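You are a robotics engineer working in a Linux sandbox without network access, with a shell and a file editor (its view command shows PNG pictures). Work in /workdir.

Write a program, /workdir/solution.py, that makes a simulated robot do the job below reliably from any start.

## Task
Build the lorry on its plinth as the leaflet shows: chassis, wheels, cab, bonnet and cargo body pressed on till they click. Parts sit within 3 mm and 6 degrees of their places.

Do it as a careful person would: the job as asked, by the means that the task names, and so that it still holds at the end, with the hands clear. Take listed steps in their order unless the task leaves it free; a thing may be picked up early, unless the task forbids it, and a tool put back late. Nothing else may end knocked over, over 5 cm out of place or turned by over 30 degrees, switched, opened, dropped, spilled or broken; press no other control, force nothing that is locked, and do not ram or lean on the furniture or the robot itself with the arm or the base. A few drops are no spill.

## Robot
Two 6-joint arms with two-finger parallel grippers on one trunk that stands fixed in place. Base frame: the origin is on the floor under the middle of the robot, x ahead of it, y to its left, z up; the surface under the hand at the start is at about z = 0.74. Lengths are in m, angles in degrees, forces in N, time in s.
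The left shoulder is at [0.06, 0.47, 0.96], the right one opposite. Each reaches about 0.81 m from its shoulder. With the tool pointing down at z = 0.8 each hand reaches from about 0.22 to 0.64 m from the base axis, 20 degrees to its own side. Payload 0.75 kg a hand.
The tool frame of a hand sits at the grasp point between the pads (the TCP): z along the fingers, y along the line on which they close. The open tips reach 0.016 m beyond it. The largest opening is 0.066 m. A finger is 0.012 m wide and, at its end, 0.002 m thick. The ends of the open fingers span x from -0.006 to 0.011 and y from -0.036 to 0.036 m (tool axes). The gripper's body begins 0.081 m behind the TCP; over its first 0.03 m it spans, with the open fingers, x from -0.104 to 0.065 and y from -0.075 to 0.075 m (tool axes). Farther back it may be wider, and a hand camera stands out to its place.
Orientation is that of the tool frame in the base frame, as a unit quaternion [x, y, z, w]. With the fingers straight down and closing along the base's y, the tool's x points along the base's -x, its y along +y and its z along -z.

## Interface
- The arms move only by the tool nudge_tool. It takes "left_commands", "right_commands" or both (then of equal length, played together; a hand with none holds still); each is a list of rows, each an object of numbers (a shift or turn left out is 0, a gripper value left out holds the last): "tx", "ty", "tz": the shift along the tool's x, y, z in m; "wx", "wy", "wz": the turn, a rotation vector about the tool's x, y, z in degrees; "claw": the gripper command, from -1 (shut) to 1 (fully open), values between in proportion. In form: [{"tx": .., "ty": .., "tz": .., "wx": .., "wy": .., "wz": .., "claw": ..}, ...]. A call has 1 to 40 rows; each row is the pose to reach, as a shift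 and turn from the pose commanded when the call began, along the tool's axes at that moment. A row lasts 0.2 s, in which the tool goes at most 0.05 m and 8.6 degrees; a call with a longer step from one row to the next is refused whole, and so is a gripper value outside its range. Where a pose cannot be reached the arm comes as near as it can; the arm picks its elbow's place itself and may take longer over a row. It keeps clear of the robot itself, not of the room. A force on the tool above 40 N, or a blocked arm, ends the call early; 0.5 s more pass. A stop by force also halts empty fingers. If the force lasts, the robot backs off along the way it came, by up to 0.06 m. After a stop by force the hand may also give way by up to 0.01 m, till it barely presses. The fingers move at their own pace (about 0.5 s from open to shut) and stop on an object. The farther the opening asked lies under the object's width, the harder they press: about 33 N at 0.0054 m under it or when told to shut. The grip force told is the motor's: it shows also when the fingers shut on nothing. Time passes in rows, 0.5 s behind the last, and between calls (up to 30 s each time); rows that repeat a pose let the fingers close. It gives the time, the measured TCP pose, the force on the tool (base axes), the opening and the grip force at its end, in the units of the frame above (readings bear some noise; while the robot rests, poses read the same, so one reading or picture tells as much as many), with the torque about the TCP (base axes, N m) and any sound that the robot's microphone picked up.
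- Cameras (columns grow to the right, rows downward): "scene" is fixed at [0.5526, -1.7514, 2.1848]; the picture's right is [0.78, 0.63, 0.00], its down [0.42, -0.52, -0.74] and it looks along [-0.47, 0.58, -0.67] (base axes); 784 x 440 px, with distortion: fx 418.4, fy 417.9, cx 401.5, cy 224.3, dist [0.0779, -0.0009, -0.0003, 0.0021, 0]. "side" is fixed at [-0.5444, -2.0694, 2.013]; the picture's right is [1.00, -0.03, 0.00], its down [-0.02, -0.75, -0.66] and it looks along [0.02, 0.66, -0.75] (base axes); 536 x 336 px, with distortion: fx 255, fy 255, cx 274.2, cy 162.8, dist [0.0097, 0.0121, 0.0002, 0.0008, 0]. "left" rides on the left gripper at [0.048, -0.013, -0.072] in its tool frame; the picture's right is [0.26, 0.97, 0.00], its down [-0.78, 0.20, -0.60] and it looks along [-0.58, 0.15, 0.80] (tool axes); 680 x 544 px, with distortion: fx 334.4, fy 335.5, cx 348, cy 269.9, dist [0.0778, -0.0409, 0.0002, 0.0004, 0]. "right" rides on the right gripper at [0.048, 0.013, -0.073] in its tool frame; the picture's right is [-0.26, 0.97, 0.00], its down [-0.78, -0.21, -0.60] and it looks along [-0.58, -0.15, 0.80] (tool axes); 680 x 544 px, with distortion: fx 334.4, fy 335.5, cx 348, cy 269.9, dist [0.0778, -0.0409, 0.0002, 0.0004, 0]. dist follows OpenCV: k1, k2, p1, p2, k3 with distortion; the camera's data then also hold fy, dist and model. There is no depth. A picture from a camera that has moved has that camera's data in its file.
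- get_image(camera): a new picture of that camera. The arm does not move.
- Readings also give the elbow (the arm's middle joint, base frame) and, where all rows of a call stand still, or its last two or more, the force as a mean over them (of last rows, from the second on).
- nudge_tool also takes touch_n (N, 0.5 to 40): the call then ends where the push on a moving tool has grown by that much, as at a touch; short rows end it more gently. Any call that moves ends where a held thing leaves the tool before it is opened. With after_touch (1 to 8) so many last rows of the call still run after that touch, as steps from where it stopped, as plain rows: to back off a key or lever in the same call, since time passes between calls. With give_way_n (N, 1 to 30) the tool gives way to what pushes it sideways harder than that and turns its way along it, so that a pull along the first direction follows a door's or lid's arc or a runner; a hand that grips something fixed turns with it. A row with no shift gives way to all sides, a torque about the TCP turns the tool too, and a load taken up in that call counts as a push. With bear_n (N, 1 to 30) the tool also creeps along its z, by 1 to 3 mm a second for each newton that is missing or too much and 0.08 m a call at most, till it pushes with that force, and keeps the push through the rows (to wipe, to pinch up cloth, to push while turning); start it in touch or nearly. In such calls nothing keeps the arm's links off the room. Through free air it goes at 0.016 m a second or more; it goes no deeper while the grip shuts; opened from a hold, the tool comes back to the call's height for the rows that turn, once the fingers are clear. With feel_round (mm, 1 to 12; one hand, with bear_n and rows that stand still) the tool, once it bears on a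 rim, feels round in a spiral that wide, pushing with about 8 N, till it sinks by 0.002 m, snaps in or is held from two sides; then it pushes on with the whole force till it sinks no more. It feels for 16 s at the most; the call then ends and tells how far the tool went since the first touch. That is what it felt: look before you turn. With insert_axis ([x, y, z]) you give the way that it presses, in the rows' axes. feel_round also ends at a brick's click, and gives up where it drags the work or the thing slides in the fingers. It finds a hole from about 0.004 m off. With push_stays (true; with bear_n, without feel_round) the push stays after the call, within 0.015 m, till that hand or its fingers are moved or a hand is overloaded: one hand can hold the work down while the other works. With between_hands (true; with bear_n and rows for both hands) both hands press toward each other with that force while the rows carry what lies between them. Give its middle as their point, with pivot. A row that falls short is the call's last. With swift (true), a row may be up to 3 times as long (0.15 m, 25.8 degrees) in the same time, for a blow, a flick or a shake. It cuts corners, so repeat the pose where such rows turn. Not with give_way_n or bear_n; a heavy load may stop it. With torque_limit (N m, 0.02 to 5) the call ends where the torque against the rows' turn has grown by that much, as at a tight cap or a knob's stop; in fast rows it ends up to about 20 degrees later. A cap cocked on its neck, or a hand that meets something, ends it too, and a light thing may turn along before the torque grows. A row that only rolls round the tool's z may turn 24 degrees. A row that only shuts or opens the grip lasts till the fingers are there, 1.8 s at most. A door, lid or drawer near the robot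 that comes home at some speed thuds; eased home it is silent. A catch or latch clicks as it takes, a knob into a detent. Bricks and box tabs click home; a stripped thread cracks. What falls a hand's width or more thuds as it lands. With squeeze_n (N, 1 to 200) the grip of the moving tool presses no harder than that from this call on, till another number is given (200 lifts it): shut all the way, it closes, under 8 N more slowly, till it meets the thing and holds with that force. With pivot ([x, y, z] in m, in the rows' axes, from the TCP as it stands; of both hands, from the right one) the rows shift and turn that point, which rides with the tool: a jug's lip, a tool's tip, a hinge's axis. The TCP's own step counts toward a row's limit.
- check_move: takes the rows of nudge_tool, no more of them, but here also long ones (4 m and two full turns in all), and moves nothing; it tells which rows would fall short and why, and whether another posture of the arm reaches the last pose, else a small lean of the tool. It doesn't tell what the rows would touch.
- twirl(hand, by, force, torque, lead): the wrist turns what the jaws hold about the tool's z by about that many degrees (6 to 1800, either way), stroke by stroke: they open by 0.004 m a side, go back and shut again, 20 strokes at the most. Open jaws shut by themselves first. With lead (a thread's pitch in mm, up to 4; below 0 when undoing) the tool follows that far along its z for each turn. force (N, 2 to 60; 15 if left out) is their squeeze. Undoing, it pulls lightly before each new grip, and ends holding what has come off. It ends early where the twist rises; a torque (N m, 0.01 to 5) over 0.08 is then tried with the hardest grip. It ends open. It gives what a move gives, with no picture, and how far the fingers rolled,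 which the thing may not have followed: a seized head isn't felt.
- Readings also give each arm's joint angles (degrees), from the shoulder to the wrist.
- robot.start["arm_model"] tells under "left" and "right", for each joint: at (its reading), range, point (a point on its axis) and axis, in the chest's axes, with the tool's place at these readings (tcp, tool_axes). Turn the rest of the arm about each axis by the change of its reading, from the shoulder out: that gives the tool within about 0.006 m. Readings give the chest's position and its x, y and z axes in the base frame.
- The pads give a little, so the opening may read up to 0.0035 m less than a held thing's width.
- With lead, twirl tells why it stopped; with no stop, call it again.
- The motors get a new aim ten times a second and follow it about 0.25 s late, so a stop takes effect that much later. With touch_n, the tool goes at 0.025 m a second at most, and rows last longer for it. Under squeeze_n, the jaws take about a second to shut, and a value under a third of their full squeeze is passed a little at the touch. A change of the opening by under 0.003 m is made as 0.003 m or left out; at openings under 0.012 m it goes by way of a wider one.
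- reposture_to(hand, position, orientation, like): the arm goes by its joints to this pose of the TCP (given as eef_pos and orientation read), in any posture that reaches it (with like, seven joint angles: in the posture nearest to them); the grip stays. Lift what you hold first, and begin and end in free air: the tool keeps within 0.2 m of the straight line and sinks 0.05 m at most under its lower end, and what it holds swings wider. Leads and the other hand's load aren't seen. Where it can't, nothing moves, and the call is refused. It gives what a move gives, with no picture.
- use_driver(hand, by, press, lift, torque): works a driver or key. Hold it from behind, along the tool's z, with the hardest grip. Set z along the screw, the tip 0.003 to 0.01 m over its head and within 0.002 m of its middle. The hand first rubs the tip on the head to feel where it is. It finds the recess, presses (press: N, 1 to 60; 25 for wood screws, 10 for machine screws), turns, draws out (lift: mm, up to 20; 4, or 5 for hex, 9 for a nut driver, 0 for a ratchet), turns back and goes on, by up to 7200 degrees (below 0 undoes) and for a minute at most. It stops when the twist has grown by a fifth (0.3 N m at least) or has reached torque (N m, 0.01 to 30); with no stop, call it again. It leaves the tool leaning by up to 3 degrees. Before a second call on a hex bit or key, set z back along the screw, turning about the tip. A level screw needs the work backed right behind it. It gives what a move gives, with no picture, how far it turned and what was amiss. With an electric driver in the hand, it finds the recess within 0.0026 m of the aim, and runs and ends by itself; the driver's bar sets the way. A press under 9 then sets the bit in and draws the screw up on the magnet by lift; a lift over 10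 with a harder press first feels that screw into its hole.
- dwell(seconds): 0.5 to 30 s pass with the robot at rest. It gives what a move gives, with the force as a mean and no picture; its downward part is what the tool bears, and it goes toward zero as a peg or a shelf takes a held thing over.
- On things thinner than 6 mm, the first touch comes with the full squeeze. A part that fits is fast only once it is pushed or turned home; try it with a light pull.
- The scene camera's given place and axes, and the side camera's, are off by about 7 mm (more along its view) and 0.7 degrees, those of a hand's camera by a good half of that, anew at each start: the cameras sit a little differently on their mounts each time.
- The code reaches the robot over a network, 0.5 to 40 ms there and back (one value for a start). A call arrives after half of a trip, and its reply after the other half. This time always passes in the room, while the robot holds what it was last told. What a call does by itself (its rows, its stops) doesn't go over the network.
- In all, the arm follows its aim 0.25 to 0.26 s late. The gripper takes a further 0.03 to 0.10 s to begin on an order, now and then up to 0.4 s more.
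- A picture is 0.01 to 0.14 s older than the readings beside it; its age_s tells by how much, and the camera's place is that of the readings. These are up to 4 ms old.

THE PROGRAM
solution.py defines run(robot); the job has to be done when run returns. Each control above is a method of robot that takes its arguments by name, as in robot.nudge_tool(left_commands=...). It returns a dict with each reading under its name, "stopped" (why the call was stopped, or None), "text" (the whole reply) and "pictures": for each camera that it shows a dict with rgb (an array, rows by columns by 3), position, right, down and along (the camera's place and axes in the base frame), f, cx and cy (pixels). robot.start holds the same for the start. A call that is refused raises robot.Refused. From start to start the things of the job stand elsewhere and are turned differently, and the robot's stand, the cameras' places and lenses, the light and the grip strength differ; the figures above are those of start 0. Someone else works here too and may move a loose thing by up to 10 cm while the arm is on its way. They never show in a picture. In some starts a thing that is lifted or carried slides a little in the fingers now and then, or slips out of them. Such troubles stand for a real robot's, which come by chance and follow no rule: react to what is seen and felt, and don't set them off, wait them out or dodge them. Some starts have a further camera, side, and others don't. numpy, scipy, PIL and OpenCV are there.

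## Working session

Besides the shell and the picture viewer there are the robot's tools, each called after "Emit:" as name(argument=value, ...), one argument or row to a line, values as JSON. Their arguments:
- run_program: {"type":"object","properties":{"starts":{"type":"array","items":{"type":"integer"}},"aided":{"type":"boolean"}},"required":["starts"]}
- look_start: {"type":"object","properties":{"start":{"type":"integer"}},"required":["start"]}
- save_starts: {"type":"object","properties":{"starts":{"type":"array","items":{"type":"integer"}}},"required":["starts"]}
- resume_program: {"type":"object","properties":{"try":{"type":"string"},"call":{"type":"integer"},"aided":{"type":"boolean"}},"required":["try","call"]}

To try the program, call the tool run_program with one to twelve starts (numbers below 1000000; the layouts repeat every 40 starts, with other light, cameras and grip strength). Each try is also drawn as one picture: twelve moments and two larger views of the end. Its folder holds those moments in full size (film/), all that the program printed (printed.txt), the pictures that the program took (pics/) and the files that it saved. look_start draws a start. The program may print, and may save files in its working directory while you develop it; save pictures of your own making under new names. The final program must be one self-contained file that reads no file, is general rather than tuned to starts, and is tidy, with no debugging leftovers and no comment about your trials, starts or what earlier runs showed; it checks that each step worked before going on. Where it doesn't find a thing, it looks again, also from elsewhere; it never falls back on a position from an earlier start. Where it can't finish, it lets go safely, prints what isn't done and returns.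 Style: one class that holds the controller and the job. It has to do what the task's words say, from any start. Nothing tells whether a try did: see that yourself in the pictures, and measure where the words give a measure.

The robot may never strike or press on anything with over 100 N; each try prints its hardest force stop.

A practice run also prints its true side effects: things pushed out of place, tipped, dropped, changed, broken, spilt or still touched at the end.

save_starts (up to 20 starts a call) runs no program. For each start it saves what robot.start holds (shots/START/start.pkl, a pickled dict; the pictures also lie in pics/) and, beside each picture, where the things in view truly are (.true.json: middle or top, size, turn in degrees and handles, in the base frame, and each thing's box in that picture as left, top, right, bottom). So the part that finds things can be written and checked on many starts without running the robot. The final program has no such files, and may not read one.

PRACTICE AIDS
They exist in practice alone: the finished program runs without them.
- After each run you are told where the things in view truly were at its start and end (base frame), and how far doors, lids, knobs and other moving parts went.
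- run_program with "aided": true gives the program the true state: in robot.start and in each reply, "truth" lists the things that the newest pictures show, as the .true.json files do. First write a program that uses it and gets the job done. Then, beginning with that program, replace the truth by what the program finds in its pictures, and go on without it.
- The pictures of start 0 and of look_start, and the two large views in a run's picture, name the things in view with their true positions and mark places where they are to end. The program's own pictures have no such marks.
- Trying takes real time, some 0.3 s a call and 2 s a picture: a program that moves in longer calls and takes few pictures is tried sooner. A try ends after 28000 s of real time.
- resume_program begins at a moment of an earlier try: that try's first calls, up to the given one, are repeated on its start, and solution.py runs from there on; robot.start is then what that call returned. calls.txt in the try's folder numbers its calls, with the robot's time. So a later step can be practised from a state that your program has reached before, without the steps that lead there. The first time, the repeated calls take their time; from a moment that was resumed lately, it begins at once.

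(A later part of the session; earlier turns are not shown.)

```bash
cd /workdir && cat src/h_plan.py; cat dev/t_job.py; cat dev/mk.sh
```

```text
    # ------------------------------------------------------------ choosing grasps

    def grasps(self, kind):
        """All tool poses, in a part's axes, that pinch it and touch it nowhere else."""
        form, rows = self.forms[kind], []
        for point, axis, width, cost in PINCHES[kind]:
            along = X if axis is Z else -Z
            turns = about(axis, np.arange(0, 360, 7.5)) @ np.array([np.cross(axis, along), axis, along]).T
            turns = np.concatenate([turns, turns @ turn(Z, 180)])
            tools, width = pose(np.array(point) / 1000 - turns @ PINCH_POINT, turns), width / 1000
            for opening, back in ((width + 0.002, 0), (width + 0.009, 0), (width + 0.009, 0.012), (width + 0.009, 0.025)):
                points, radii = self.hand_balls(min(opening, FULL_OPENING))
                tools = tools[clearance([(form, np.eye(4))], tools, points - Z * back, radii / 2, 0.001) > 0]
            rows += [(T, width, cost) for T in tools]
        tools, widths, costs = map(np.array, zip(*rows))
        spins = np.arange(0, 360, 15 if kind in ROUND else 180 if kind in REVERSIBLE else 360)
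        return Record(tools=tools, widths=widths, costs=costs, twins=pose(rotation=about(Z, spins)))

    def awkwardness(self, arm, tools, lift):
        """A cost for each of many grasping poses, from the joints' limits, the tool's slant and the table."""
        costs = np.full(tools.shape[:-2], np.inf)
        wrist = tools[..., :3, 3] - tools[..., :3, 2] * HAND - [0.06, 0.47 * arm.side, 0.96]
        above = (tools[..., 2, 2] < 0.2) & (np.linalg.norm(wrist, axis=-1) < UPPER_ARM + FOREARM)
        above[above] = tools[above][:, 2, 3] + (tools[above][:, 2, :3] @ self.hand_corners.T).min(-1) > TABLE
        tools = tools[above]
        q = joints_for(arm.side, np.stack([tools, pose(lift) @ tools, tools @ pose(-Z * HOVER)])) - np.degrees(arm.calibration[:6])
        margins = np.minimum(q - JOINT_LOW, JOINT_HIGH - q).min(0)
        strain = (np.exp(-np.maximum(margins, 0) / [8, 8, 18, 15, 10, 10]) * [1, 1, 2, 1, 1.5, 1]).sum(-1)
        costs[above] = np.where(margins.min(-1) > 0, strain + 2 * (1 + tools[:, 2, 2]), np.inf)
        return costs

    def ratings(self, arm, body, T, lift, play):
        """For each grasp of a part posed at T: its cost, and the like-looking turn of the part that it needs."""
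        grasps, items = body.form.grasps, self.obstacles([body])
        tools = T @ grasps.twins @ grasps.tools[:, None]
        costs, checked = self.awkwardness(arm, tools, lift), np.zeros(tools.shape[:2], bool)
        rows = np.arange(len(costs))
        for _ in range(6):
            twin = costs.argmin(1)
            due = np.isfinite(costs[rows, twin]) & ~checked[rows, twin]
            for width in set(grasps.widths[due]):
                k = np.flatnonzero(due & (grasps.widths == width))
                at = tools[k, twin[k]]
                way = np.stack([at, pose(lift / 3) @ at] + [at @ pose(-Z * back) for back in (0.015, 0.03, HOVER)], 1)
                gaps = self.room(arm, self.joints(arm, way.reshape(-1, 4, 4)), opening_for(width, play), items, 0.006)
                gaps = gaps.reshape(len(k), -1).min(1)
                costs[k, twin[k]] += np.where(gaps > 0, 3 * (1 - gaps / 0.006) ** 2, np.inf)
                checked[k, twin[k]] = True
        costs[~checked] = np.inf
        return Record(costs=costs.min(1), twins=grasps.twins[costs.argmin(1)])

    def grasp(self, body, arm, k, start, end, cost):
        """One of a part's grasps, with the like-looking turns in which the part is taken up and put down."""
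        grasps = body.form.grasps
        return Record(arm=arm, tool=grasps.tools[k], width=grasps.widths[k], start=start, end=end, cost=cost,
                      stop=None, onward=None)

    def best_grasp(self, body, starts, ends):
        """The cheapest grasp of either arm, given both arms' ratings at the start and at the end."""
        totals = np.array([start.costs + end.costs for start, end in zip(starts, ends)])
        totals += body.form.grasps.costs + body.shunned
        a, k = np.unravel_index(totals.argmin(), totals.shape)
        return self.grasp(body, self.arms[a], k, starts[a].twins[k], ends[a].twins[k], totals[a, k])

    def both_ratings(self, body, T, lift, play):
        return [self.ratings(arm, body, T, lift, play) for arm in self.arms]

    def free_spots(self, body):
        """A few level places, well within an arm's reach, with room to set a part down."""
        grid, radius = pixel_grid((0.28, -0.56), (0.6, 0.6), 0.02), body.form.size / 2
        levels = np.array([self.ground(grid + way * radius * 0.8) for way in unit(pixel_grid((-1, -1), (2, 2), 1))])
        points = np.c_[grid, levels[0] + 0.017]
        others = [(other.form, self.where(other)) for other in self.parts if other.found and other is not body]
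        stands = [(self.forms[arm.name + ' stands'], mat.T) for arm, mat in zip(self.arms, self.mats)]
        gaps = clearance(others + stands, pose(points), np.zeros((1, 3)), radius, 0.05)
        inside = np.abs(grid[:, 0] - self.table[1][0, 3]) < 0.17 - radius
        good = (np.ptp(levels, axis=0) == 0) & (levels[0] < TABLE + 0.01) & (gaps > 0.004) & inside
        spots, reaches = [], [np.linalg.norm(grid - [0.06, 0.47 * arm.side], axis=1) for arm in self.arms]
        for stretch in (np.maximum(*reaches) * 3, *np.abs(np.subtract(reaches, 0.4))):
            worth = np.where(good, gaps - 0.25 * stretch, -np.inf)
            for _ in range(3):
                if np.isfinite(worth.max()):
                    spots.append(points[worth.argmax()] - Z * 0.017)
                    worth[np.linalg.norm(grid - spots[-1][:2], axis=1) < 0.06] = -np.inf
        return spots

    def stops(self, body):
        """Poses in which a part can be set down on the table."""
        form, spots, poses = body.form, self.free_spots(body), []
        for R, height in form.rests:
            turns = about(Z, np.arange(0, 360, 360 if body.kind in ROUND and abs(R[2, 2]) > 0.9 else 15)) @ R
            poses += [T for spot in spots for T in pose(spot + Z * height, turns) @ pose(-centre(form))]
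        return np.array(poses)

    def crowding(self, first, width, seconds, widths):
        """A cost for each of many grasps of a second hand, from how near it comes to a first one on the same part."""
        items, gaps = self.fingers(first, width + 0.003) + [(self.forms['hand'], first)], np.zeros(len(seconds))
        for other in set(widths):
            k = np.flatnonzero((widths == other) & (seconds[:, :3, 2] @ first[:3, 2] < 0.4))
            gaps[k] = clearance(items, seconds[k], *self.hand_balls(other + 0.003), 0.008)
        return np.where(gaps > 0.002, 4 * (1 - gaps / 0.008) ** 2, np.inf)

    def meeting(self, body, giver, first, second):
        """The cost and the giver's pose of the best place in the air where a part passes from one grasp to another."""
        taker, across, items = self.other(giver), inverse(first) @ second, self.obstacles([body])
        tools, costs = giver.offers
        costs = costs + self.awkwardness(taker, tools @ across, 0 * Z)
        costs += 1.5 * (np.abs(tools[:, 1, 3] - self.plinth.T[1, 3]) < 0.1)
        order = np.argsort(costs)[:min(np.isfinite(costs).sum(), 200)]
        if not len(order):
            return np.inf, None
        tools, load = tools[order], Record(T=inverse(first), form=body.form)
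        gaps = [self.room(arm, self.joints(arm, T @ pose(-Z * back)), 0.04, items, 0.025, held)
                for arm, T, held in ((giver, tools, load), (taker, tools @ across, None)) for back in (0, HOVER)]
        costs = np.where(np.min(gaps, 0) > 0.02, costs[order], np.inf)
        return costs.min(), tools[costs.argmin()]

    def relay(self, body, starts, ends):
        """The cheapest way to a part's goal on which it passes from hand to hand, once or twice."""
        grasps = body.form.grasps
        own, twins = grasps.costs + body.shunned, grasps.twins[::1 + 2 * (body.kind in ROUND)]
        firsts, lasts = (np.array([rating.costs + own for rating in both]) for both in (starts, ends))
        ks = np.unique(np.concatenate([shortlist(grasps.tools, costs, 22) for costs in [*firsts, *lasts]]
                                      + [shortlist(grasps.tools, own + 3 * self.random.random(len(own)), 30)]))
        seconds, widths = (twins @ grasps.tools[ks, None]).reshape(-1, 4, 4), np.repeat(grasps.widths[ks], len(twins))
        links = np.array([self.crowding(grasps.tools[k], grasps.widths[k], seconds, widths) for k in ks])
        links = np.array([links.reshape(len(ks), len(ks), -1) + HANDOVER_COST] * 2)
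        firsts, lasts, checked, best = firsts[:, ks], lasts[:, ks], set(), Record(cost=np.inf)
        for _ in range(24):
            passes, chains = links.min(3), []
            for a in (0, 1):
                once = firsts[a, :, None] + passes[a]
                for totals in (once + lasts[1 - a], (once + own[ks])[..., None] + passes[1 - a] + lasts[a]):
                    chains.append((totals.min(), a, np.unravel_index(totals.argmin(), totals.shape)))
            cost, a, chain = min(chains)
            if cost >= best.cost:
                break
            hops = [((a + n) % 2, i, j, links[(a + n) % 2, i, j].argmin())
                    for n, (i, j) in enumerate(zip(chain, chain[1:]))]
            for b, i, j, t in set(hops) - checked:
                extra = self.meeting(body, self.arms[b], grasps.tools[ks[i]], twins[t] @ grasps.tools[ks[j]])[0]
                extra = max(extra - EASY_MEETING, 0)
                links[b, i, j, t] += extra
                cost += extra
                checked.add((b, i, j, t))
            if cost < best.cost:
                best = last = self.grasp(body, self.arms[a], ks[chain[0]], starts[a].twins[ks[chain[0]]], None, cost)
                for b, _, j, t in hops:
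                    last.onward = self.grasp(body, self.arms[1 - b], ks[j], twins[t], ends[1 - b].twins[ks[j]], 0)
                    last = last.onward
        return best

    def plan(self, body, starts, ends):
        """The grasp that takes a part to its goal: directly, by way of the other hand, or by way of the table."""
        grasps, best = body.form.grasps, self.best_grasp(body, starts, ends)
        if best.cost > REGRASP_COST:
            best = min(best, self.relay(body, starts, ends), key=lambda grasp: grasp.cost)
        if best.cost < REGRASP_COST or not self.free_spots(body):
            return best
        stops, tools = self.stops(body), grasps.twins[::1 + 2 * (body.kind in ROUND)] @ grasps.tools[:, None]
        at = [np.array([self.awkwardness(arm, stop @ tools, Z * LIFT).min(1) for stop in stops]) + grasps.costs
              for arm in self.arms]

        def onward(picks, up):
            """The cost from a stop to the goal; one more stop is dear, less so upright and for an arm that gets there."""
            return np.min([(costs + np.minimum(end.costs, 40 - 10 * up + 5 * np.isinf(end.costs).all())).min(-1)
                           for costs, end in zip(picks, ends)], 0)

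        totals = np.min([(costs + start.costs).min(1) for costs, start in zip(at, starts)], 0) + onward(at, stops[:, 2, 2:3])
        for k in np.argsort(totals)[:10]:
            if totals[k] + REGRASP_COST / 2 >= best.cost:
                break
            drops, picks = (self.both_ratings(body, stops[k], Z * LIFT, play) for play in (DROP_PLAY, PICK_PLAY))
            option = self.best_grasp(body, starts, drops)
            option.cost += onward([pick.costs + grasps.costs for pick in picks], stops[k, 2, 2]) + REGRASP_COST / 2
            if option.cost < best.cost:
                best, best.stop = option, stops[k]
        return best

    def fingertip_pose(self, arm, point, normal, carried=(), shift=np.eye(4)):
        """The cost and the pose of the best way to put the shut fingertips to a surface that then moves by a shift."""
        corners = TIP_CORNERS @ np.swapaxes(self.pokes, 1, 2)
        weights = np.exp(((corners @ normal).min(1, keepdims=True) - corners @ normal) / 0.0005)
        tools = pose(point - np.einsum('nk,nki->ni', weights, corners) / weights.sum(1)[:, None], self.pokes)
        costs = np.maximum(*[self.awkwardness(arm, T @ tools, Z * LIFT) for T in (np.eye(4), shift)])
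        costs += 1.5 * (1 + tools[:, :3, 2] @ normal)
        order = np.argsort(costs)[:min(np.isfinite(costs).sum(), 300)]
        if not len(order):
            return np.inf, None
        tools, costs = tools[order], costs[order]
        checks = [(pose(normal * 0.004), self.obstacles(), 0.004), (np.eye(4), self.limbs(self.other(arm)), 0.04),
                  (pose(normal * 0.006 + Z * 0.015), self.obstacles(), 0.006),
                  (pose(normal * 0.006 + Z * LIFT), self.obstacles(), 0.006)]
        if carried:
            checks += [(step(gap(np.eye(4), shift) * share), self.obstacles(carried), 0.003) for share in (0.3, 0.6, 1)]
        for T, items, limit in checks:
            gaps = self.room(arm, self.joints(arm, T @ tools), 0.0, items, limit)
            costs += np.where(gaps > 0.3 * limit, 3 * (1 - gaps / limit) ** 2, np.inf)
        return costs.min(), tools[costs.argmin()]
def run(robot):
    b = Dev(robot)
    try:
        b.build()
    except Exception:
        b.write(traceback.format_exc()); print(traceback.format_exc()[-300:])
    b.finish()
#!/bin/sh
# builds solution.py = src + harness + given test
cat /workdir/dev/harness.py "$1" > /tmp/t2.py && python3 /workdir/dev/build.py /tmp/t2.py && python3 -m py_compile /workdir/solution.py
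```

```bash
cd /workdir && cat dev/harness.py; cat src/c_see.py; cat dev/zs.py dev/snap.py
```

```text
import pickle, time, traceback
np.set_printoptions(precision=1, suppress=True, linewidth=200)
LIMIT = 12
SUBSETS = {}
KNOWN = {0: [0.338, 0.436, 0.99, 0.289, -0.012, 1.015], 1: [0.318, 0.361, 1.042, 0.399, -0.593, 0.937], 2: [0.353, 0.457, 0.99, 0.287, 0.037, 0.95], 3: [0.296, 0.422, 1.044, 0.287, 0.032, 0.95], 4: [0.394, 0.38, 1.005, 0.287, -0.046, 1.061], 5: [0.332, 0.351, 1.034, 0.286, 0.044, 0.95], 6: [0.334, 0.299, 1.028, 0.354, -0.01, 0.984], 7: [0.36, 0.453, 1.079, 0.409, -0.558, 0.938], 8: [0.32, 0.417, 1.03, 0.403, -0.581, 0.94], 9: [0.319, 0.448, 1.01, 0.286, 0.045, 0.95], 10: [0.321, 0.36, 1.007, 0.289, 0.017, 0.951], 11: [0.359, 0.295, 1.022, 0.353, 0.004, 0.98], 12: [0.413, 0.41, 0.996, 0.406, -0.571, 0.941], 13: [0.381, 0.439, 1.038, 0.402, -0.585, 0.938], 14: [0.348, 0.454, 1.045, 0.401, -0.587, 0.937], 15: [0.458, 0.386, 0.984, 0.353, -0.032, 1.03], 16: [0.423, 0.389, 0.981, 0.396, -0.604, 0.987], 17: [0.381, 0.377, 1.025, 0.29, 0.007, 1.007], 18: [0.35, 0.328, 0.981, 0.29, -0.006, 1.003], 19: [0.35, 0.416, 1.077, 0.29, 0.005, 1.04], 20: [0.378, 0.359, 0.998, 0.29, -0.006, 1.056], 21: [0.348, 0.363, 1.007, 0.29, -0.016, 1.019], 22: [0.355, 0.449, 0.997, 0.287, 0.032, 0.95], 23: [0.371, 0.443, 0.976, 0.399, -0.594, 0.938], 24: [0.345, 0.346, 0.999, 0.396, -0.605, 0.975], 25: [0.371, 0.443, 0.989, 0.29, 0.001, 0.999], 26: [0.393, 0.433, 1.038, 0.399, -0.592, 0.938], 27: [0.442, 0.385, 1.049, 0.29, 0.008, 1.037], 28: [0.396, 0.432, 1.023, 0.287, 0.035, 0.95], 29: [0.307, 0.331, 1.072, 0.289, 0.006, 0.951], 30: [0.358, 0.421, 1.019, 0.4, -0.592, 0.94], 31: [0.348, 0.471, 1.045, 0.289, 0.018, 0.95], 32: [0.368, 0.32, 1.018, 0.35, -0.056, 1.02], 33: [0.364,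 0.316, 0.976, 0.399, -0.595, 0.981], 34: [0.334, 0.332, 1.02, 0.288, -0.028, 1.022], 35: [0.296, 0.345, 1.077, 0.394, -0.606, 0.942], 36: [0.444, 0.358, 1.024, 0.391, -0.616, 0.959], 37: [0.26, 0.4, 0.982, 0.41, -0.561, 0.962], 38: [0.401, 0.403, 1.036, 0.353, -0.028, 0.99], 39: [0.342, 0.346, 0.988, 0.29, 0.006, 1.049]}
class Logged:
    def __init__(s, robot, log): s.robot, s.log, s.start, s.Refused, s.n, s.t, s.calls, s.pictures, s.truth, s.last = robot, log, robot.start, robot.Refused, 0, 0, [], {}, {}, []
    def __getattr__(s, name):
        def call(**k):
            r = getattr(s.robot, name)(**k); s.n += 1
            if r.get('truth'): s.last = r['truth'] if isinstance(r['truth'], list) else next((v for v in r['truth'].values() if isinstance(v, list)), [])
            if name == 'get_image':
                s.pictures[k['camera']] = r['pictures'][k['camera']]
                if 'heard' in r['text']: s.log('  #%d image %s' % (s.n, r['text']))
                return r
            s.t = r.get('time', s.t)
            hands = [h for h in ('left', 'right') if h + '_commands' in k or k.get('hand') == h]
            s.calls.append((s.n, name, k, {a: b for a, b in r.items() if a not in ('pictures', 'truth')}))
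            if name == 'dwell' and 'heard' not in r['text']: return r
            if name == 'nudge_tool' and max(len(k.get(h + '_commands', [])) for h in hands) == 1 and 'heard' not in r['text'] and not r['stopped']: return r
            extra = [l for l in r['text'].splitlines() if not l.startswith(('time', 'left', 'right', 'chest'))]
            s.log('  #%d %s %s %s' % (s.n, name[:6], ' '.join('%s n%d %s F%s w%.1f g%.0f' % (h[0], len(k.get(h + '_commands', [])),
                  np.array([k[h + '_commands'][-1][a] * 1e3 for a in ('tx', 'ty', 'tz')]) if h + '_commands' in k else '', np.array(r[h + '_force']), r[h + '_gripper_width'] * 1e3, r[h + '_grip_force']) for h in hands),
                  {a: b for a, b in k.items() if a not in ('left_commands', 'right_commands', 'position', 'orientation', 'like', 'hand')} or '') + ' | '.join(extra))
            return r
        return call
class Dev(LorryBuilder):
    def __init__(s, robot):
        s.file = open('log.txt', 'w'); s.k = 0; s.tag = 'survey'; s.store = open('views.pkl', 'wb'); s.servo = open('servo.pkl', 'wb')
        super().__init__(Logged(robot, s.write))
    def skips(s, index):
        p = np.r_[s.robot.start['left_eef_pos'], s.robot.start['right_eef_pos']]; k = min(KNOWN, key=lambda k: np.abs(p - KNOWN[k]).max())
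        return index not in SUBSETS.get(k, range(20))
    def write(s, text): s.file.write(text + '\n'); s.file.flush()
    def note(s, text, v=None):
        s.write('%5.0f %s: %s %s' % (s.robot.t, s.tag, text, '' if v is None else '%s %s' % (v[:3] * 1e3, np.degrees(v[3:]))))
        if text.startswith(('before', 'crept', 'result')) and s.robot.last:
            out = []
            for b in (s.parts[int(s.tag.split()[0])], s.plinth):
                c = [x for x in s.robot.last if 'centre' in x and b.kind[:4].replace('tank', 'fuel') in x['name'].replace('cab roof', 'roof').replace('cab', 'cab ')]
                if c:
                    x = min(c, key=lambda x: np.linalg.norm(x['centre'] - s.middle(b))); out.append(((s.middle(b) - x['centre']) * 1e3, x.get('tilt')))
            if len(out) == 2: s.write('        truth: est-true rel. plinth %s tilt %s (plinth %s)' % (out[0][0] - out[1][0], out[0][1], out[1][0]))
    def setback(s, e):
        s.setbacks = getattr(s, 'setbacks', 0) + 1
        s.note('SETBACK %r' % e); s.write(''.join(traceback.format_tb(e.__traceback__)[-4:]) if type(e) is not RuntimeError else '    at ' + '>'.join(f.name for f in traceback.extract_tb(e.__traceback__)))
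        if s.setbacks >= LIMIT: raise SystemError('too many setbacks')
    def judge(s, body, fits, margin):
        super().judge(body, fits, margin)
        s.note('judge %s found %s sure %s at %s up %s | ' % (body.kind, body.found, body.sure, s.middle(body) * 1e3, np.round(body.T[2, :3] * 10)) + ' '.join('%.0f(c%.0f s%.2f n%d)' % (f.rating, f.colours, f.score, f.seen) for f in fits))
    def shove(s, slab, goal):
        s.note('shove ' + slab.kind, gap(slab.T, goal)); super().shove(slab, goal); s.note('shoved', gap(goal, slab.T))
    def snapshot(s):
        return dict(bodies=[(b.kind, b.T.copy(), b.found, None if b.parent is None else getattr(b.parent, 'name', None) or [x is b.parent for x in s.bodies].index(True)) for b in s.bodies],
                    cal=[a.calibration.copy() for a in s.arms], reply={k: v for k, v in s.reply.items() if k != 'pictures'}, cov=np.float32(s.covariance.diagonal()))
    def trace(s, left, aside, load, keenness, stuck): s.traced.append((left * 1e3, np.linalg.norm(aside) * 1e3, load, keenness, stuck, *aside * 1e3))
    def creep(s, *a):
        s.traced = []
        try: super().creep(*a)
        finally:
            t = np.array(s.traced); pickle.dump((s.tag, s.robot.n, t), s.servo); s.servo.flush(); e = max(1, len(t) // 14)
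            s.write('  creep e%.0f n%d (left/aside/press) ' % (a[-1] * 1e3, len(t)) + ' '.join('%.1f/%.1f/%.0f' % tuple(r[:3]) for r in t[::-1][::e][::-1]))
    def search(s, body, views):
        score, T = body.score, body.T; super().search(body, views); s.note('search %s from %.2f' % (body.kind, score), gap(T, body.T))
    def look(s, arms):
        views = super().look(arms)
        for view in views:
            s.k += 1; view.k = s.k; pic = dict(s.robot.pictures[view.arm.name]); pic['rgb'] = s.robot.n
            pickle.dump((view.arm.name, pic, s.snapshot(), s.tag), s.store); s.store.flush()
        return views
    def observe(s, arms, *a, **k):
        tools, held, plinth = [s.tool(arm) for arm in arms], arms[0].held, s.plinth.T; T = held and held.T
        views = super().observe(arms, *a, **k)
        for view in views:
            items, owners = s.scene(view); im = np.ascontiguousarray((255 * np.clip(view.rgb / 255, 0, 1) ** 0.75).astype(np.uint8)[..., ::-1])
            e = outline(view, items, [i for i, o in enumerate(owners) if o is not None], 4.0)
            for (u, v), i in zip(e.uv, e.item): im[int(v + .5), int(u + .5)] = (0, 255, 255) if owners[i] is held else (255, 0, 255)
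            cv2.putText(im, '%d %s' % (view.k, s.tag), (5, 535), 0, 0.7, (0, 255, 0), 2); cv2.imwrite('ov%03d.jpg' % view.k, im, [1, 85])
        mm = np.array([1e3] * 3 + [57.3] * 3)
        s.write('  look %s tool %s plinth %s ' % ([v.k for v in views], gap(tools[0], s.tool(arms[0]))[:3] * 1e3, (gap(plinth, s.plinth.T) * mm)[[0, 1, 5]])
                + ('hand %s ' % (gap(T @ inverse(T), held.T @ inverse(T)) * mm) if held else '') + ' '.join('%s:%.2f/%d' % (b.kind[:4], b.score, b.seen) for b in s.bodies if b.found and b.seen > 40 and (not b.fitted or b.score < 0.45)))
        return views
    def finish(s):
        pickle.dump(s.robot.calls, open('calls.pkl', 'wb'))


# ---------------------------------------------------------------- pictures

def tones(rgb):
    """Log brightness and two log colour ratios."""
    return np.log(np.asarray(rgb, np.float32) + 8) @ np.float32([[1 / 3, 1, -0.5], [1 / 3, -1, -0.5], [1 / 3, 0, 1]])


def develop(picture):
    """A picture freed of lens distortion, with its gradients and tones."""
    K = np.array([[picture['f'], 0, picture['cx']], [0, picture['fy'], picture['cy']], [0, 0, 1.0]])
    size = picture['rgb'].shape[1::-1]
    maps = cv2.initUndistortRectifyMap(K, np.array(picture['dist'], float), None, K, size, cv2.CV_32FC1)
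    rgb = cv2.remap(picture['rgb'].astype(np.float32), *maps, cv2.INTER_CUBIC, borderMode=cv2.BORDER_REPLICATE)
    rgb = cv2.GaussianBlur(np.maximum(rgb, 0), (0, 0), 0.6)
    opponent = rgb @ np.float32([[1 / 3, 1.2, -0.5], [1 / 3, -1.2, -0.5], [1 / 3, 0, 1]])
    inside = (maps[0] > 3) & (maps[0] < size[0] - 4) & (maps[1] > 3) & (maps[1] < size[1] - 4)
    return Record(rgb=rgb, tones=tones(rgb), focal=K.diagonal()[:2], centre=K[:2, 2], size=size, usable=inside,
                  dx=cv2.Sobel(opponent, -1, 1, 0, scale=1 / 8), dy=cv2.Sobel(opponent, -1, 0, 1, scale=1 / 8),
                  cast=np.zeros(3, np.float32))


def pixels(view, points):
    """Where points given in the camera's axes show."""
    return points[..., :2] / np.maximum(points[..., 2:], 1e-4) * view.focal + view.centre


def sight(view, uv):
    return unit(np.concatenate([(uv - view.centre) / view.focal, np.ones(uv.shape[:-1] + (1,))], -1))


def pixel_grid(low, high, pitch):
    return np.stack(np.meshgrid(*[np.arange(a, b, pitch, float) for a, b in zip(low, high)]), -1).reshape(-1, 2)


def usable(view, uv):
    u, v = np.clip(np.rint(uv[..., 0]), 0, view.size[0] - 1), np.clip(np.rint(uv[..., 1]), 0, view.size[1] - 1)
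    return view.usable[v.astype(int), u.astype(int)]


def sample(image, uv):
    grid = uv.reshape(len(uv), -1, 2).astype(np.float32)
    return cv2.remap(image, grid, None, cv2.INTER_LINEAR, borderMode=cv2.BORDER_REPLICATE).reshape(uv.shape[:-1] + (-1,))


def outline(view, items, chosen, pitch=4.0):
    """Points on the visible edges of the chosen items, all posed in the camera's axes, and the paints beside them."""
    found = []
    for index in chosen:
        form, T = items[index]
        eye = form.points + T[:3, 3] @ T[:3, :3]
        facing = (form.faces @ eye[..., None])[..., 0] < 0
        sharp = (form.faces[:, 0] * form.faces[:, 1]).sum(1) < 0.88
        k = np.flatnonzero((facing[:, 0] != facing[:, 1]) | facing[:, 0] & sharp)
        points = apply(T, form.points[k])
        uv = pixels(view, points)
        along = pixels(view, points + form.tangents[k] @ T[:3, :3].T * form.lengths[k, None]) - uv
        keep = (points[:, 2] > 0.02) & usable(view, uv) & (form.lottery[k] * pitch < np.linalg.norm(along, axis=1))
        found.append((np.full(keep.sum(), index), k[keep], points[keep], uv[keep], unit(along[keep, ::-1] * [1, -1])))
    item, k, points, uv, normal = map(np.concatenate, zip(*found))
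    hit = cast(items, np.zeros(3), sight(view, np.concatenate([uv, uv - 1.4 * normal, uv + 1.4 * normal])))
    t, paint, facet = hit.t.reshape(3, -1), hit.paint.reshape(3, -1)[1:], hit.normal.reshape(3, -1, 3)[1:]
    distance = np.linalg.norm(points, axis=1)
    differs = (paint[0] != paint[1]) | ((facet[0] * facet[1]).sum(1) < 0.85) | (np.abs(t[1] - t[2]) > 0.008)
    own = hit.item.reshape(3, -1)[1:] == item
    keep = (t[0] > distance - 0.0004) & differs & own.any(0) & ~((t[1:] < distance - 0.004) & (~own | (t[1:] < distance - 0.03))).any(0)
    return Record(item=item[keep], index=k[keep], points=points[keep], uv=uv[keep], normal=normal[keep],
                  paint=paint.T[keep], own=own.T[keep])


def likeness(view, seen, paint):
    """How well tones seen fit a paint, from 0 to 1; paint -1 stands for anything."""
    error = (seen - view.cast - TONES[paint]) / SPREADS[paint]
    return np.where(paint < 0, 0.5, (1 + (error * error).sum(-1) / 6) ** -3)


def edge_candidates(view, edges, reach):
    """For each edge point the best few picture edges along its normal: their offsets and merits."""
    offsets = np.arange(-reach - 1, reach + 1.1)
    normal, tangent = edges.normal[:, None], edges.normal[:, None, ::-1] * [1, -1]
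    line = edges.uv[:, None] + offsets[:, None] * normal
    dx, dy = (sum(sample(g, line + s * tangent) for s in (-1.3, 0, 1.3)) / 3 for g in (view.dx, view.dy))
    across = np.linalg.norm(dx * normal[..., :1] + dy * normal[..., 1:], axis=2)
    along = np.linalg.norm(dx * tangent[..., :1] + dy * tangent[..., 1:], axis=2)
    before, here, after = across[:, :-2], across[:, 1:-1], across[:, 2:]
    where = offsets[1:-1] + 0.5 * (before - after) / np.minimum(before - 2 * here + after, -1e-6)
    line = line[:, 1:-1]
    merit = (here > before) * (here >= after) * usable(view, line) * here ** 2 / (here ** 2 + 5 + 12 * along[:, 1:-1] ** 2)
    for side in (0, 1):
        seen = sample(view.tones, line + (4 * side - 2) * normal)
        merit = merit * (0.15 + 0.85 * likeness(view, seen, edges.paint[:, side, None]))
    best = np.argsort(-merit, axis=1)[:, :2 + reach // 4]
    return np.clip(np.take_along_axis(where, best, 1), -99, 99), np.take_along_axis(merit, best, 1)


def edge_rates(view, edges):
    """How far each edge point moves along its normal, in pixels, for a small motion in the camera's axes."""
    n, p = edges.normal * view.focal, edges.points
    pull = np.c_[n, -(n * p[:, :2]).sum(1) / p[:, 2]] / p[:, 2:]
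    return np.c_[pull, np.cross(p, pull)]


def assign(offsets, merits, expected, blur):
    """Soft choice among the candidates: the offset to aim at and the trust in it."""
    weights = merits * np.exp(-0.5 * ((offsets - expected[:, None]) / np.reshape(blur, (-1, 1))) ** 2)
    total = weights.sum(1)
    return (weights * offsets).sum(1) / (total + 1e-12), total / (total + 0.08)


def plausibility(view, paint, strictness=1.0):
    """The log likelihood of a paint at every other pixel."""
    error = (view.tones[::2, ::2].reshape(-1, 3) - view.cast - TONES[paint]) / SPREADS[paint] * np.float32([1, strictness, strictness])
    return -3 * np.log1p((error * error).sum(-1) / 6)


def evidence(view, form):
    """For a shape's paints, maps of how much better they explain the picture than the known backdrop does."""
    maps = np.zeros((len(PAINTS),) + view.usable[::2, ::2].shape, np.float32)
    for paint in set(form.paints):
        maps[paint] = (np.clip(plausibility(view, paint) - view.backdrop, -3, 2) * view.open).reshape(maps.shape[1:])
    return maps * view.usable[::2, ::2]


def support(view, maps, camera, form, middles, turns, count=None):
    """The evidence, in pixels, that a shape has its middle at each of many points with the given turns."""
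    eyes = np.einsum('hi,hij->hj', camera[:3, 3] - middles, turns)
    aspect = (eyes @ DIRECTIONS.T).argmax(1)
    points = form.aspects.points[aspect, :count] @ np.float32(np.swapaxes(turns, 1, 2) @ camera[:3, :3])
    points += np.float32(apply(inverse(camera), middles))[:, None]
    u, v = (np.clip(points[..., k] / np.maximum(points[..., 2], 0.01) * np.float32(view.focal[k] / 2) + np.float32(view.centre[k] / 2 + 0.5),
                    0, maps.shape[2 - k] - 1).astype(int) for k in (0, 1))
    return maps[form.aspects.paints[aspect, :count], v, u].mean(1) * form.aspects.areas[aspect] * view.focal.prod() / (eyes ** 2).sum(1)


def coverage(view, maps, form, T):
    """The evidence, in pixels, for a shape posed in the camera's axes."""
    uv = pixels(view, apply(T, np.vstack(form.corners))) / 2
    low, high = (np.clip(corner, 0, maps.shape[:0:-1]).astype(int) for corner in (uv.min(0), uv.max(0) + 1))
    pitch = 1 + int(max(high - low) / 100)
    grid = pixel_grid(low, high, pitch).astype(int)
    paint = cast([(form, T)], np.zeros(3), sight(view, 2 * grid)).paint
    return 4 * pitch ** 2 * maps[paint, grid[:, 1], grid[:, 0]][paint >= 0].sum()


def distinct(kind, size, middles, turns, count):
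    """The indices of the first few poses that differ clearly from those before them."""
    axes = turns[:, :, 2] if kind in ROUND else turns.reshape(-1, 9) / np.sqrt(2)
    kept, left = [], np.arange(len(middles))
    while len(left) and len(kept) < count:
        kept.append(left[0])
        apart = np.linalg.norm(axes[left] - axes[left[0]], axis=1)
        if kind in REVERSIBLE:
            apart = np.minimum(apart, np.linalg.norm(axes[left] - axes[left[0]] * np.tile([-1, -1, 1], 3), axis=1))
        left = left[(apart > 0.6) | (np.linalg.norm(middles[left] - middles[left[0]], axis=1) > 0.015 + 0.15 * size)]
    return kept
"""zoom on a part after identify in the given views: folder index x y z k..."""
from snap import *
folder,index=sys.argv[1],int(sys.argv[2]); spot=np.array(list(map(float,sys.argv[3:6])))/1000; ks=list(map(int,sys.argv[6:])); views=[]
for k in ks:
    b,arm,view,tag=load(folder,k); body=b.parts[index]; body.hidden=True
    b.adjust([view],WIDE_FIT); view.camera=b.camera(view); b.mask(view); views.append(view)
body.hidden=False
fits=b.identify(body,views,b.places(spot,0.02),[],True)
print([(round(f.rating),round(f.colours),round(f.score,2),f.seen) for f in fits],b.middle(body)*1e3,body.T[2,:3]); pickle.dump(body.T,open('/tmp/T.pkl','wb'))
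out=[]
for view in views:
    items,owners=b.scene(view); e=outline(view,items,[i for i,o in enumerate(owners) if o is body],1.0)
    c=pixels(view,apply(inverse(view.camera),b.middle(body))[None])[0]; r=75; s=440/(2*r)
    M=np.array([[s,0,220-c[0]*s],[0,s,220-c[1]*s]]); im=cv2.warpAffine(np.ascontiguousarray((255*np.clip(view.rgb/255,0,1)**0.6).astype(np.uint8)[...,::-1]),M,(440,440),flags=cv2.INTER_CUBIC); raw=im.copy()
    for u,v in (e.uv-c)*s+220:
        if 0<=u<439 and 0<=v<439: im[int(v+.5),int(u+.5)]=(0,255,255)
    out.append(np.vstack([raw,im]))
cv2.imwrite('/tmp/ov.png',np.hstack(out))
"""offline: load a logged view (vNNN.pkl) with the state that the program had before it"""
from replay import *
_B={}
def load(folder,k):
    f=open(f'/workdir/runs/{folder}/views.pkl','rb')
    for _ in range(k): name,pic,snap,tag=pickle.load(f)
    files=sorted((p for p in glob.glob(f'/workdir/runs/{folder}/pics/*.png') if '/000_' not in p),key=lambda p:int(os.path.basename(p).split('_')[0]))
    pic['rgb']=cv2.imread(files[k-1])[...,::-1].copy()
    class R:
        start=snap['reply']
        def dwell(s,seconds): return s.start
        def get_image(s,camera): return {'pictures':{camera:pic}}
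    if 'b' not in _B: _B['b']=LorryBuilder(R())
    b=_B['b']; b.robot=R(); b.read(R.start); b.bodies=[]; b.covariance=np.eye(48)
    for a in b.arms: a.held=None
    for kind,T,found,parent in snap['bodies']:
        x=b.add_body(kind); x.T,x.found=T.copy(),found; parent=2 if parent=='plinth' else parent; x.fitted=isinstance(parent,int); x.sure=found
        x.parent=None if parent is None else b.bodies[parent] if isinstance(parent,int) else getattr(b,parent)
        if parent in('left','right'): x.parent.held=x
    b.mats,b.plinth,b.parts=b.bodies[:2],b.bodies[2] if len(b.bodies)>2 else None,b.bodies[3:]
    c=snap['cov']; c=c if len(c)==len(b.covariance) else np.insert(c,[18]*6+[36]*6,1e-6); b.covariance=np.float64(c); b.covariance=np.diag(b.covariance) if b.covariance.ndim==1 else b.covariance
    for a,c in zip(b.arms,snap['cal']): a.calibration=np.r_[c,np.zeros(24-len(c))]
    for _,T in b.furniture: T[:2,3]=b.mats[0].T[:2,3]
    arm=getattr(b,name)
    return b,arm,b.look([arm])[0],tag
```

```bash
cd /workdir && for s in 66 50 51; do echo "== $s"; grep -E "SETBACK|: tow|: found|push back|again|heard: (pop|thud)|Not done" runs/028_start$s/log.txt | grep -v judge | cut -c1-190 | tail -32; done
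```

```text
== 66
  608 4 wheel: tow left 0.5 [-81.9  21.3   0.2] [0.  0.1 3.9]
  665 4 wheel: found [ 5.7  2.1 -0.2] [-0.  -0.1 -2.2]
 1289 9 steering: SETBACK RuntimeError('the steering is nowhere to be seen') 
 1471 9 steering: SETBACK RuntimeError('the steering is nowhere to be seen') 
 1649 9 steering: SETBACK RuntimeError('the steering is nowhere to be seen') 
 1835 9 steering: SETBACK RuntimeError('the steering is nowhere to be seen') 
 2034 9 steering: SETBACK RuntimeError('the steering is nowhere to be seen') 
 2233 9 steering: SETBACK RuntimeError('the steering is nowhere to be seen') 
 2417 9 steering: SETBACK RuntimeError('the steering is nowhere to be seen') 
 2627 9 steering: SETBACK RuntimeError('the steering is nowhere to be seen') 
 2641 end: push back left [[-1.6, -1.1, 0.1], [1.0, 0.5, 1.3]] [ 75.9 -12.1   0. ] [ 0.  -0.  -3.3]
  #1296 nudge_ l n20 [86.6  1.5  2.8] F[-9.5  1.3 -3. ] w59.8 g1 heard: pop
 2703 end: found [ 7.3  8.3 -0.1] [-0.   0.   1.3]
 2703 end: again 0 
 2703 end: SETBACK RuntimeError('no way to press') 
 2703 end: again 8 
 2738 end: again 3 
 2806 end: again 1 
 2872 end: again 7 
== 50
  520 4 wheel: tow left 0.3 [-75.1  -1.4   0. ] [-0.  -0.   1.3]
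  576 4 wheel: found [ 1.4  1.1 -0. ] [ 0.   0.  -0.4]
  919 7 cab: SETBACK RuntimeError('stopped in row 5 (left hand): the held thing left the tool; the commanded pose is now the measured one') 
  #629 nudge_ l n2 [0. 0. 0.] F[-0.6 -0.6  0.4] w65.7 g0 heard: thud
 1083 8 bonnet: SETBACK RuntimeError('the bonnet is not where it was') 
 1370 9 steering: SETBACK RuntimeError('the steering sits badly in the fingers') 
 1498 9 steering: SETBACK RuntimeError('the steering sits badly in the fingers') 
 1525 9 steering: SETBACK RuntimeError('the steering sits badly in the fingers') 
 1625 9 steering: SETBACK RuntimeError('stopped in row 4 (left hand): the force on the tool passed its limit at 40 N (the readings are from after the stop); the commanded pose is now the mea
 1649 9 steering: SETBACK RuntimeError('the steering sits badly in the fingers') 
  #1229 nudge_ l n4 [  7.3  -2.5 -20.7] F[ 0.5  0.5 -1.4] w21.3 g32 heard: pop | stops so far: 1, the hardest at 40 N
 1890 9 steering: again 7 
 1944 9 steering: again 8 
 1980 9 steering: again 0 
 2020 9 steering: again 3 
  #1414 nudge_ r n3 [ 0.1 -4.5 -3.2] F[0.9 3.6 0.4] w0.0 g24 heard: pop | stops so far: 1, the hardest at 40 N
 2088 9 steering: again 1 
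  #1461 nudge_ l n10 [  0.7  -3.4 -42.7] F[-1.4  0.6  0.2] w0.0 g25 heard: pop | stops so far: 1, the hardest at 40 N
 2166 9 steering: again 4 
 2238 9 steering: again 2 
 2327 9 steering: SETBACK RuntimeError('the steering is not seated') 
 2564 9 steering: SETBACK RuntimeError('the steering is nowhere to be seen') 
 2786 9 steering: SETBACK RuntimeError('the steering is nowhere to be seen') 
 3003 9 steering: SETBACK RuntimeError('the steering is nowhere to be seen') 
 3012 end: push back left [[0.6, 1.7, 2.9], [inf, inf, inf]] [85.6 -0.6  0. ] [-0.   0.  -2.3]
  #1825 nudge_ l n22 [ 96.7 -11.    4.2] F[-11.4   1.   -3.3] w60.0 g0 heard: pop | stops so far: 1, the hardest at 40 N
 3072 end: found [ 4.   3.2 -0. ] [0.  0.  0.4]
 3072 end: again 0 
== 51
  224 0 chassis: SETBACK RuntimeError('stopped in row 4 (left hand): the held thing left the tool; the commanded pose is now the measured one') 
  752 4 wheel: tow left 0.8 [-41.3  11.5   0.2] [ 0.  -0.   2.3]
  805 4 wheel: found [-1.8  1.5 -0.3] [-0.   0.1 -1.3]
 1071 7 cab: tow left 0.4 [-21.2   2.5   0.2] [ 0.1 -0.1  1. ]
 1125 7 cab: found [-1.9  0.5 -0.1] [-0.1  0.1 -0.6]
 1249 8 bonnet: SETBACK RuntimeError('stopped in row 5 (left hand): the held thing left the tool; the commanded pose is now the measured one') 
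  #1214 nudge_ l n3 [ 0.2  0.1 -0.3] F[-0.6  2.  -0.2] w25.0 g30 heard: pop
 1760 10 seat: SETBACK RuntimeError('the seat does not go down') 
 1912 10 seat: again 7 
 1959 10 seat: again 8 
 1991 10 seat: again 0 
 2027 10 seat: again 3 
 2090 10 seat: again 4 
 2167 10 seat: again 1 
  #1530 nudge_ l n10 [  2.5  -5.  -41.8] F[-1.2  0.5 -0.6] w0.0 g23 heard: pop
 2237 10 seat: again 2 
 2652 13 roof: SETBACK RuntimeError('the fingers missed the roof') 
 3149 16 drum: SETBACK RuntimeError('the drum is not where it was') 
 3748 end: push back left [[-1.5, -1.6, -1.4], [inf, inf, inf]] [132.2 -19.9   0. ] [-0.  -0.  -2.3]
  #2602 nudge_ l n31 [145.6   8.8  13.7] F[-12.   -0.4  -1.9] w60.0 g0 heard: pop
 3820 end: found [-0.5  8.9 -0. ] [-0.   0.   0.7]
 3908 end: again 0 
 3908 end: SETBACK RuntimeError('no way to press') 
 3908 end: again 8 
 3944 end: again 3 
 4020 end: again 1 
```

```bash
cd /workdir && for s in 66 51 67 76; do echo "== $s"; awk '/push back/{f=1} f{print; n++} n>22{exit}' runs/028_start$s/log.txt | cut -c1-200; done
```

```text
== 66
 2641 end: push back left [[-1.6, -1.1, 0.1], [1.0, 0.5, 1.3]] [ 75.9 -12.1   0. ] [ 0.  -0.  -3.3]
  #1281 nudge_ l n2 [0. 0. 0.] F[ 0.3 -0.1 -0.4] w59.5 g0 
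  #1282 nudge_ l n40 [  99.3 -398.   105.5] F[-0.1 -0.7  1.5] w59.5 g0 
  #1283 nudge_ l n5 [-10.2 -16.4  78.7] F[ 0.2 -0.1 -0.1] w59.5 g0 
  look [273] tool [-0.  -0.  -0.1] plinth [-0.  0.  0.] plin:0.59/696
  #1286 nudge_ l n5 [-0.9 -0.1 30.3] F[-1.1  1.1  0.2] w59.5 g0 
  #1287 nudge_ l n3 [-0.1  0.   0.3] F[-1.1  0.9 -0.7] w59.5 g0 
  look [274] tool [ 0.1 -0.1 -0.1] plinth [-0. -0.  0.] plin:0.55/464
  #1290 nudge_ l n3 [4.2 0.2 0.3] F[-0.7  1.9 -0.2] w59.5 g0 
  #1291 nudge_ l n3 [-0.1  0.4 -0. ] F[0.2 0.5 0.5] w59.5 g0 
  #1292 nudge_ l n3 [-0.   0.3 -0.1] F[0.2 0.5 0.1] w59.5 g0 
  #1293 nudge_ l n3 [-0.   0.2 -0. ] F[-0.2  2.1 -1.3] w59.5 g0 
  #1294 nudge_ l n3 [ 0.8 -0.2  0.6] F[-1.9  1.5 -0.4] w59.5 g0 
  #1295 nudge_ l n3 [ 9.3 -1.2 -0.8] F[-8.1  3.4 -2.5] w59.5 g0 
  #1296 nudge_ l n20 [86.6  1.5  2.8] F[-9.5  1.3 -3. ] w59.8 g1 heard: pop
  #1297 nudge_ l n3 [-13.6   4.    1.6] F[-0.4  1.9 -0.8] w59.5 g0 
 2670 end: slid [4.9 4.4 0. ] [-0.  -0.   0.2]
  #1299 nudge_ l n3 [-4.4 -0.1 -0.4] F[ 0.7 -2.3 -0.5] w59.5 g0 
  #1300 nudge_ l n10 [ -1.3  -0.9 -41.1] F[ 0.9 -2.3 -0.3] w59.5 g0 
  #1301 nudge_ l n2 [0. 0. 0.] F[-0.3 -0.1 -1. ] w65.4 g0 
  #1302 nudge_ l n40 [ 104.3    5.1 -206. ] F[-3.8  4.9 -1.6] w65.4 g0 
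  #1303 nudge_ l n4 [-2.7 -5.8 45. ] F[ 1.4 -2.5  0. ] w65.4 g0 
  look [275] tool [-0.1 -0.8 -0.1] plinth [2.2 3.7 1.1] left:0.55/225 righ:0.45/265 plin:0.61/1736 roof:0.59/125 carg:0.61/388
== 51
 3748 end: push back left [[-1.5, -1.6, -1.4], [inf, inf, inf]] [132.2 -19.9   0. ] [-0.  -0.  -2.3]
  #2587 nudge_ r n23 [ 296.7 -214.7 -389.2] F[ 0.4 -0.3  0.2] w66.0 g0 
  #2588 nudge_ l n2 [0. 0. 0.] F[-3.7  1.4 -1.9] w60.2 g0 
  #2589 nudge_ l n40 [115.  257.7 -47. ] F[ 3.  -5.   0.6] w60.2 g0 
  #2590 nudge_ l n16 [ -7.6 -66.1 152.4] F[ 0.  -0.7 -0.1] w60.2 g0 
  look [476] tool [-0.9 -0.7  1.8] plinth [-0.   0.1 -0.1] plin:0.53/766
  #2593 nudge_ l n5 [-0.   0.5 27.7] F[-0.2  0.1 -1. ] w60.2 g0 
  #2594 nudge_ l n3 [-0.  -0.2  0.2] F[ 0.6  1.  -0.5] w60.2 g0 
  #2595 nudge_ l n3 [0.  0.1 0. ] F[ 0.7 -0.9 -1. ] w60.2 g0 
  #2596 nudge_ l n3 [-0.  -0.1  0. ] F[ 0.5 -0.3  0.8] w60.2 g0 
  look [477] tool [ 0.4 -0.4 -0. ] plinth [-0.   0.1 -0. ] plin:0.52/497 bonn:0.41/250
  #2599 nudge_ l n3 [3.7 0.4 0.5] F[-0.9  0.2 -0.7] w60.2 g0 
  #2600 nudge_ l n3 [ 0.7 -0.7  0.9] F[-3.1  0.8 -0.5] w60.4 g0 
  #2601 nudge_ l n3 [ 9.6 -1.9 -0.4] F[-7.5 -0.2  3.2] w60.2 g0 
  #2602 nudge_ l n31 [145.6   8.8  13.7] F[-12.   -0.4  -1.9] w60.0 g0 heard: pop
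  #2603 nudge_ l n3 [-15.1   6.3   2.3] F[-5.9  0.7 -2.2] w60.0 g0 
 3787 end: slid [-1.7  0.4  0. ] [-0.   0.   0.8]
  #2605 nudge_ l n3 [-5.4  0.1 -0.7] F[ 0.9 -1.4 -0.8] w60.2 g0 
  #2606 nudge_ l n10 [ -2.6   2.6 -42.6] F[-0.3  0.2 -1.1] w60.2 g0 
  #2607 nudge_ l n2 [0. 0. 0.] F[ 0.5 -1.6 -0.2] w66.0 g0 
  #2608 nudge_ l n40 [  83.9  -20.5 -364.6] F[-4.3  3.3 -5.1] w66.0 g0 
  #2609 nudge_ l n13 [ 22.1  60.6 204.2] F[ 5.2 -4.1  1.3] w66.0 g0 
  look [478] tool [ 0.9 -0.7  1.8] plinth [ 1.3  8.5 -0. ] left:0.54/308 righ:0.58/418 plin:0.54/2070 wind:0.31/58 tail:0.26/93
== 67
 2421 end: push back left [[-1.6, -0.8, 0.4], [-1.0, -0.4, 0.8]] [61.5 -8.5  0. ] [ 0. -0. -1.]
  #1791 nudge_ r n23 [ 257.5 -247.2 -383.6] F[ 0.8 -0.6  1.3] w65.9 g0 
  #1792 nudge_ l n2 [0. 0. 0.] F[-2.7  2.  -0.9] w59.8 g0 
  #1793 nudge_ l n40 [105.3 260.9 -55.3] F[ 2.  -5.1  0.4] w59.8 g0 
  #1794 nudge_ l n16 [-19.9 -43.3 150.7] F[-0.8  1.1 -0.8] w59.8 g0 
  look [340] tool [-0.1 -0.7  0.7] plinth [-0. -0.  0.] plin:0.56/714
  #1797 nudge_ l n5 [-0.8  1.6 28.8] F[-0.9  1.3  0.5] w59.8 g0 
  #1798 nudge_ l n3 [0.  0.  0.2] F[-0.7  1.5  0.1] w59.8 g0 
  #1799 nudge_ l n3 [-0.1  0.1  0.1] F[ 0.8 -1.9  0.2] w59.8 g0 
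  look [341] tool [ 0.2 -0.1 -0. ] plinth [-0.  0. -0.] plin:0.51/476 bonn:0.42/255
  #1802 nudge_ l n3 [3.9 0.3 0.3] F[-0.3  0.3  0.7] w59.8 g1 
  #1803 nudge_ l n3 [ 0.7 -0.4  0.7] F[-0.3 -1.1 -0.4] w59.8 g0 
  #1804 nudge_ l n3 [10.8 -1.7 -0.1] F[-9.7  3.4 -3. ] w59.8 g0 
  #1805 nudge_ l n17 [74.3  2.9  4. ] F[-13.7   1.2  -1.1] w59.8 g0 
  #1806 nudge_ l n3 [-15.9   3.7   0.7] F[-3.2 -1.5  1.2] w60.1 g1 
 2457 end: slid [ 2.3  4.3 -0. ] [-0.   0.   0.8]
  #1808 nudge_ l n3 [-5.1  0.2 -0.4] F[-0.1  1.2 -0.1] w59.8 g0 
  #1809 nudge_ l n10 [  1.6  -0.1 -45.6] F[-1.5  1.  -0.2] w59.8 g0 
  #1810 nudge_ l n2 [0. 0. 0.] F[-0.4  1.5 -0.4] w65.5 g0 
  #1811 nudge_ l n40 [ 103.4    5.6 -141.4] F[-4.3  6.  -3.1] w65.5 g0 
  look [342] tool [-0.1 -0.7  0.2] plinth [0.7 3.6 0.1] left:0.64/247 righ:0.66/464 plin:0.67/1885
  #1815 nudge_ l n37 [ 92.  123.3  70.5] F[ 0.2 -0.9  0. ] w65.5 g0 
  look [343] tool [-0.2 -0.9 -0.7] plinth [-0.1 -0.1  0. ] left:0.80/249 righ:0.56/308 plin:0.58/2287 whee:0.44/105 whee:0.40/142 seat:0.11/54 tank:0.28/82
== 76
 3346 end: push back left [[-1.4, -1.5, -1.4], [inf, inf, 0.0]] [134.3 -11.6   0. ] [-0. -0.  5.]
  #2626 nudge_ r n23 [ 288.  -224.  -391.2] F[-1.7 -0.1 -1.1] w65.7 g0 
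  #2627 nudge_ l n2 [0. 0. 0.] F[ 5.  -1.9 -0.4] w59.7 g0 
  #2628 nudge_ l n40 [ 82.3 258.3 -26.7] F[ 2.6 -3.9 -0.1] w59.7 g0 
  #2629 nudge_ l n13 [-34.6 -46.3 100.5] F[ 0.6  0.5 -0.4] w59.7 g0 
  look [389] tool [ 0.7  0.4 -1.1] plinth [-0.   0.1 -0. ] plin:0.48/917
  #2632 nudge_ l n5 [-6.1  0.5 30.9] F[-0.3  0.5 -0.9] w59.7 g0 
  #2633 nudge_ l n3 [0.3 0.2 0.1] F[ 0.  -0.2  0.2] w59.7 g0 
  #2634 nudge_ l n3 [-0.2  0.1  0.1] F[ 0.1 -1.2  0. ] w59.7 g0 
  look [390] tool [ 0.1  0.2 -0.1] plinth [-0.  0. -0.] plin:0.48/479 bonn:0.44/175
  #2637 nudge_ l n3 [ 4.  -0.1  0.8] F[ 0.2  1.9 -0.5] w59.7 g0 
  #2638 nudge_ l n3 [-0.   0.3 -0. ] F[-1.6  2.6 -0.7] w59.7 g0 
  #2639 nudge_ l n3 [ 0.5 -0.4  0.9] F[-0.4 -1.3 -1. ] w59.7 g0 
  #2640 nudge_ l n3 [ 9.9 -2.8  0.6] F[-8.4  0.   1.2] w59.7 g0 
  #2641 nudge_ l n31 [146.7  15.   25. ] F[-14.7   2.3   0.7] w59.4 g0 
  #2642 nudge_ l n3 [-16.7   6.8  -1.2] F[-1.4 -2.6  0.9] w59.7 g0 
 3384 end: slid [1.4 0.1 0. ] [ 0.  -0.   0.3]
  #2644 nudge_ l n3 [-5.  -0.3 -1.1] F[ 1.2 -1.3 -0.8] w59.7 g0 
  #2645 nudge_ l n10 [  2.6  -0.6 -45.7] F[ 0.6 -1.2  0. ] w59.7 g0 
  #2646 nudge_ l n2 [0. 0. 0.] F[ 1.2 -1.7  0.8] w65.7 g0 
  #2647 nudge_ l n40 [ 123.   -47.6 -278.3] F[-1.4  1.1  0.6] w65.7 g0 
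  #2648 nudge_ l n12 [  9.   38.7 142.6] F[ 2.6 -2.3  0.5] w65.7 g0 
  look [391] tool [-1.4  0.2 -0.2] plinth [0.2 5.2 0.3] left:0.58/302 righ:0.62/163 plin:0.61/2071 wind:0.37/55 tail:0.42/96
```

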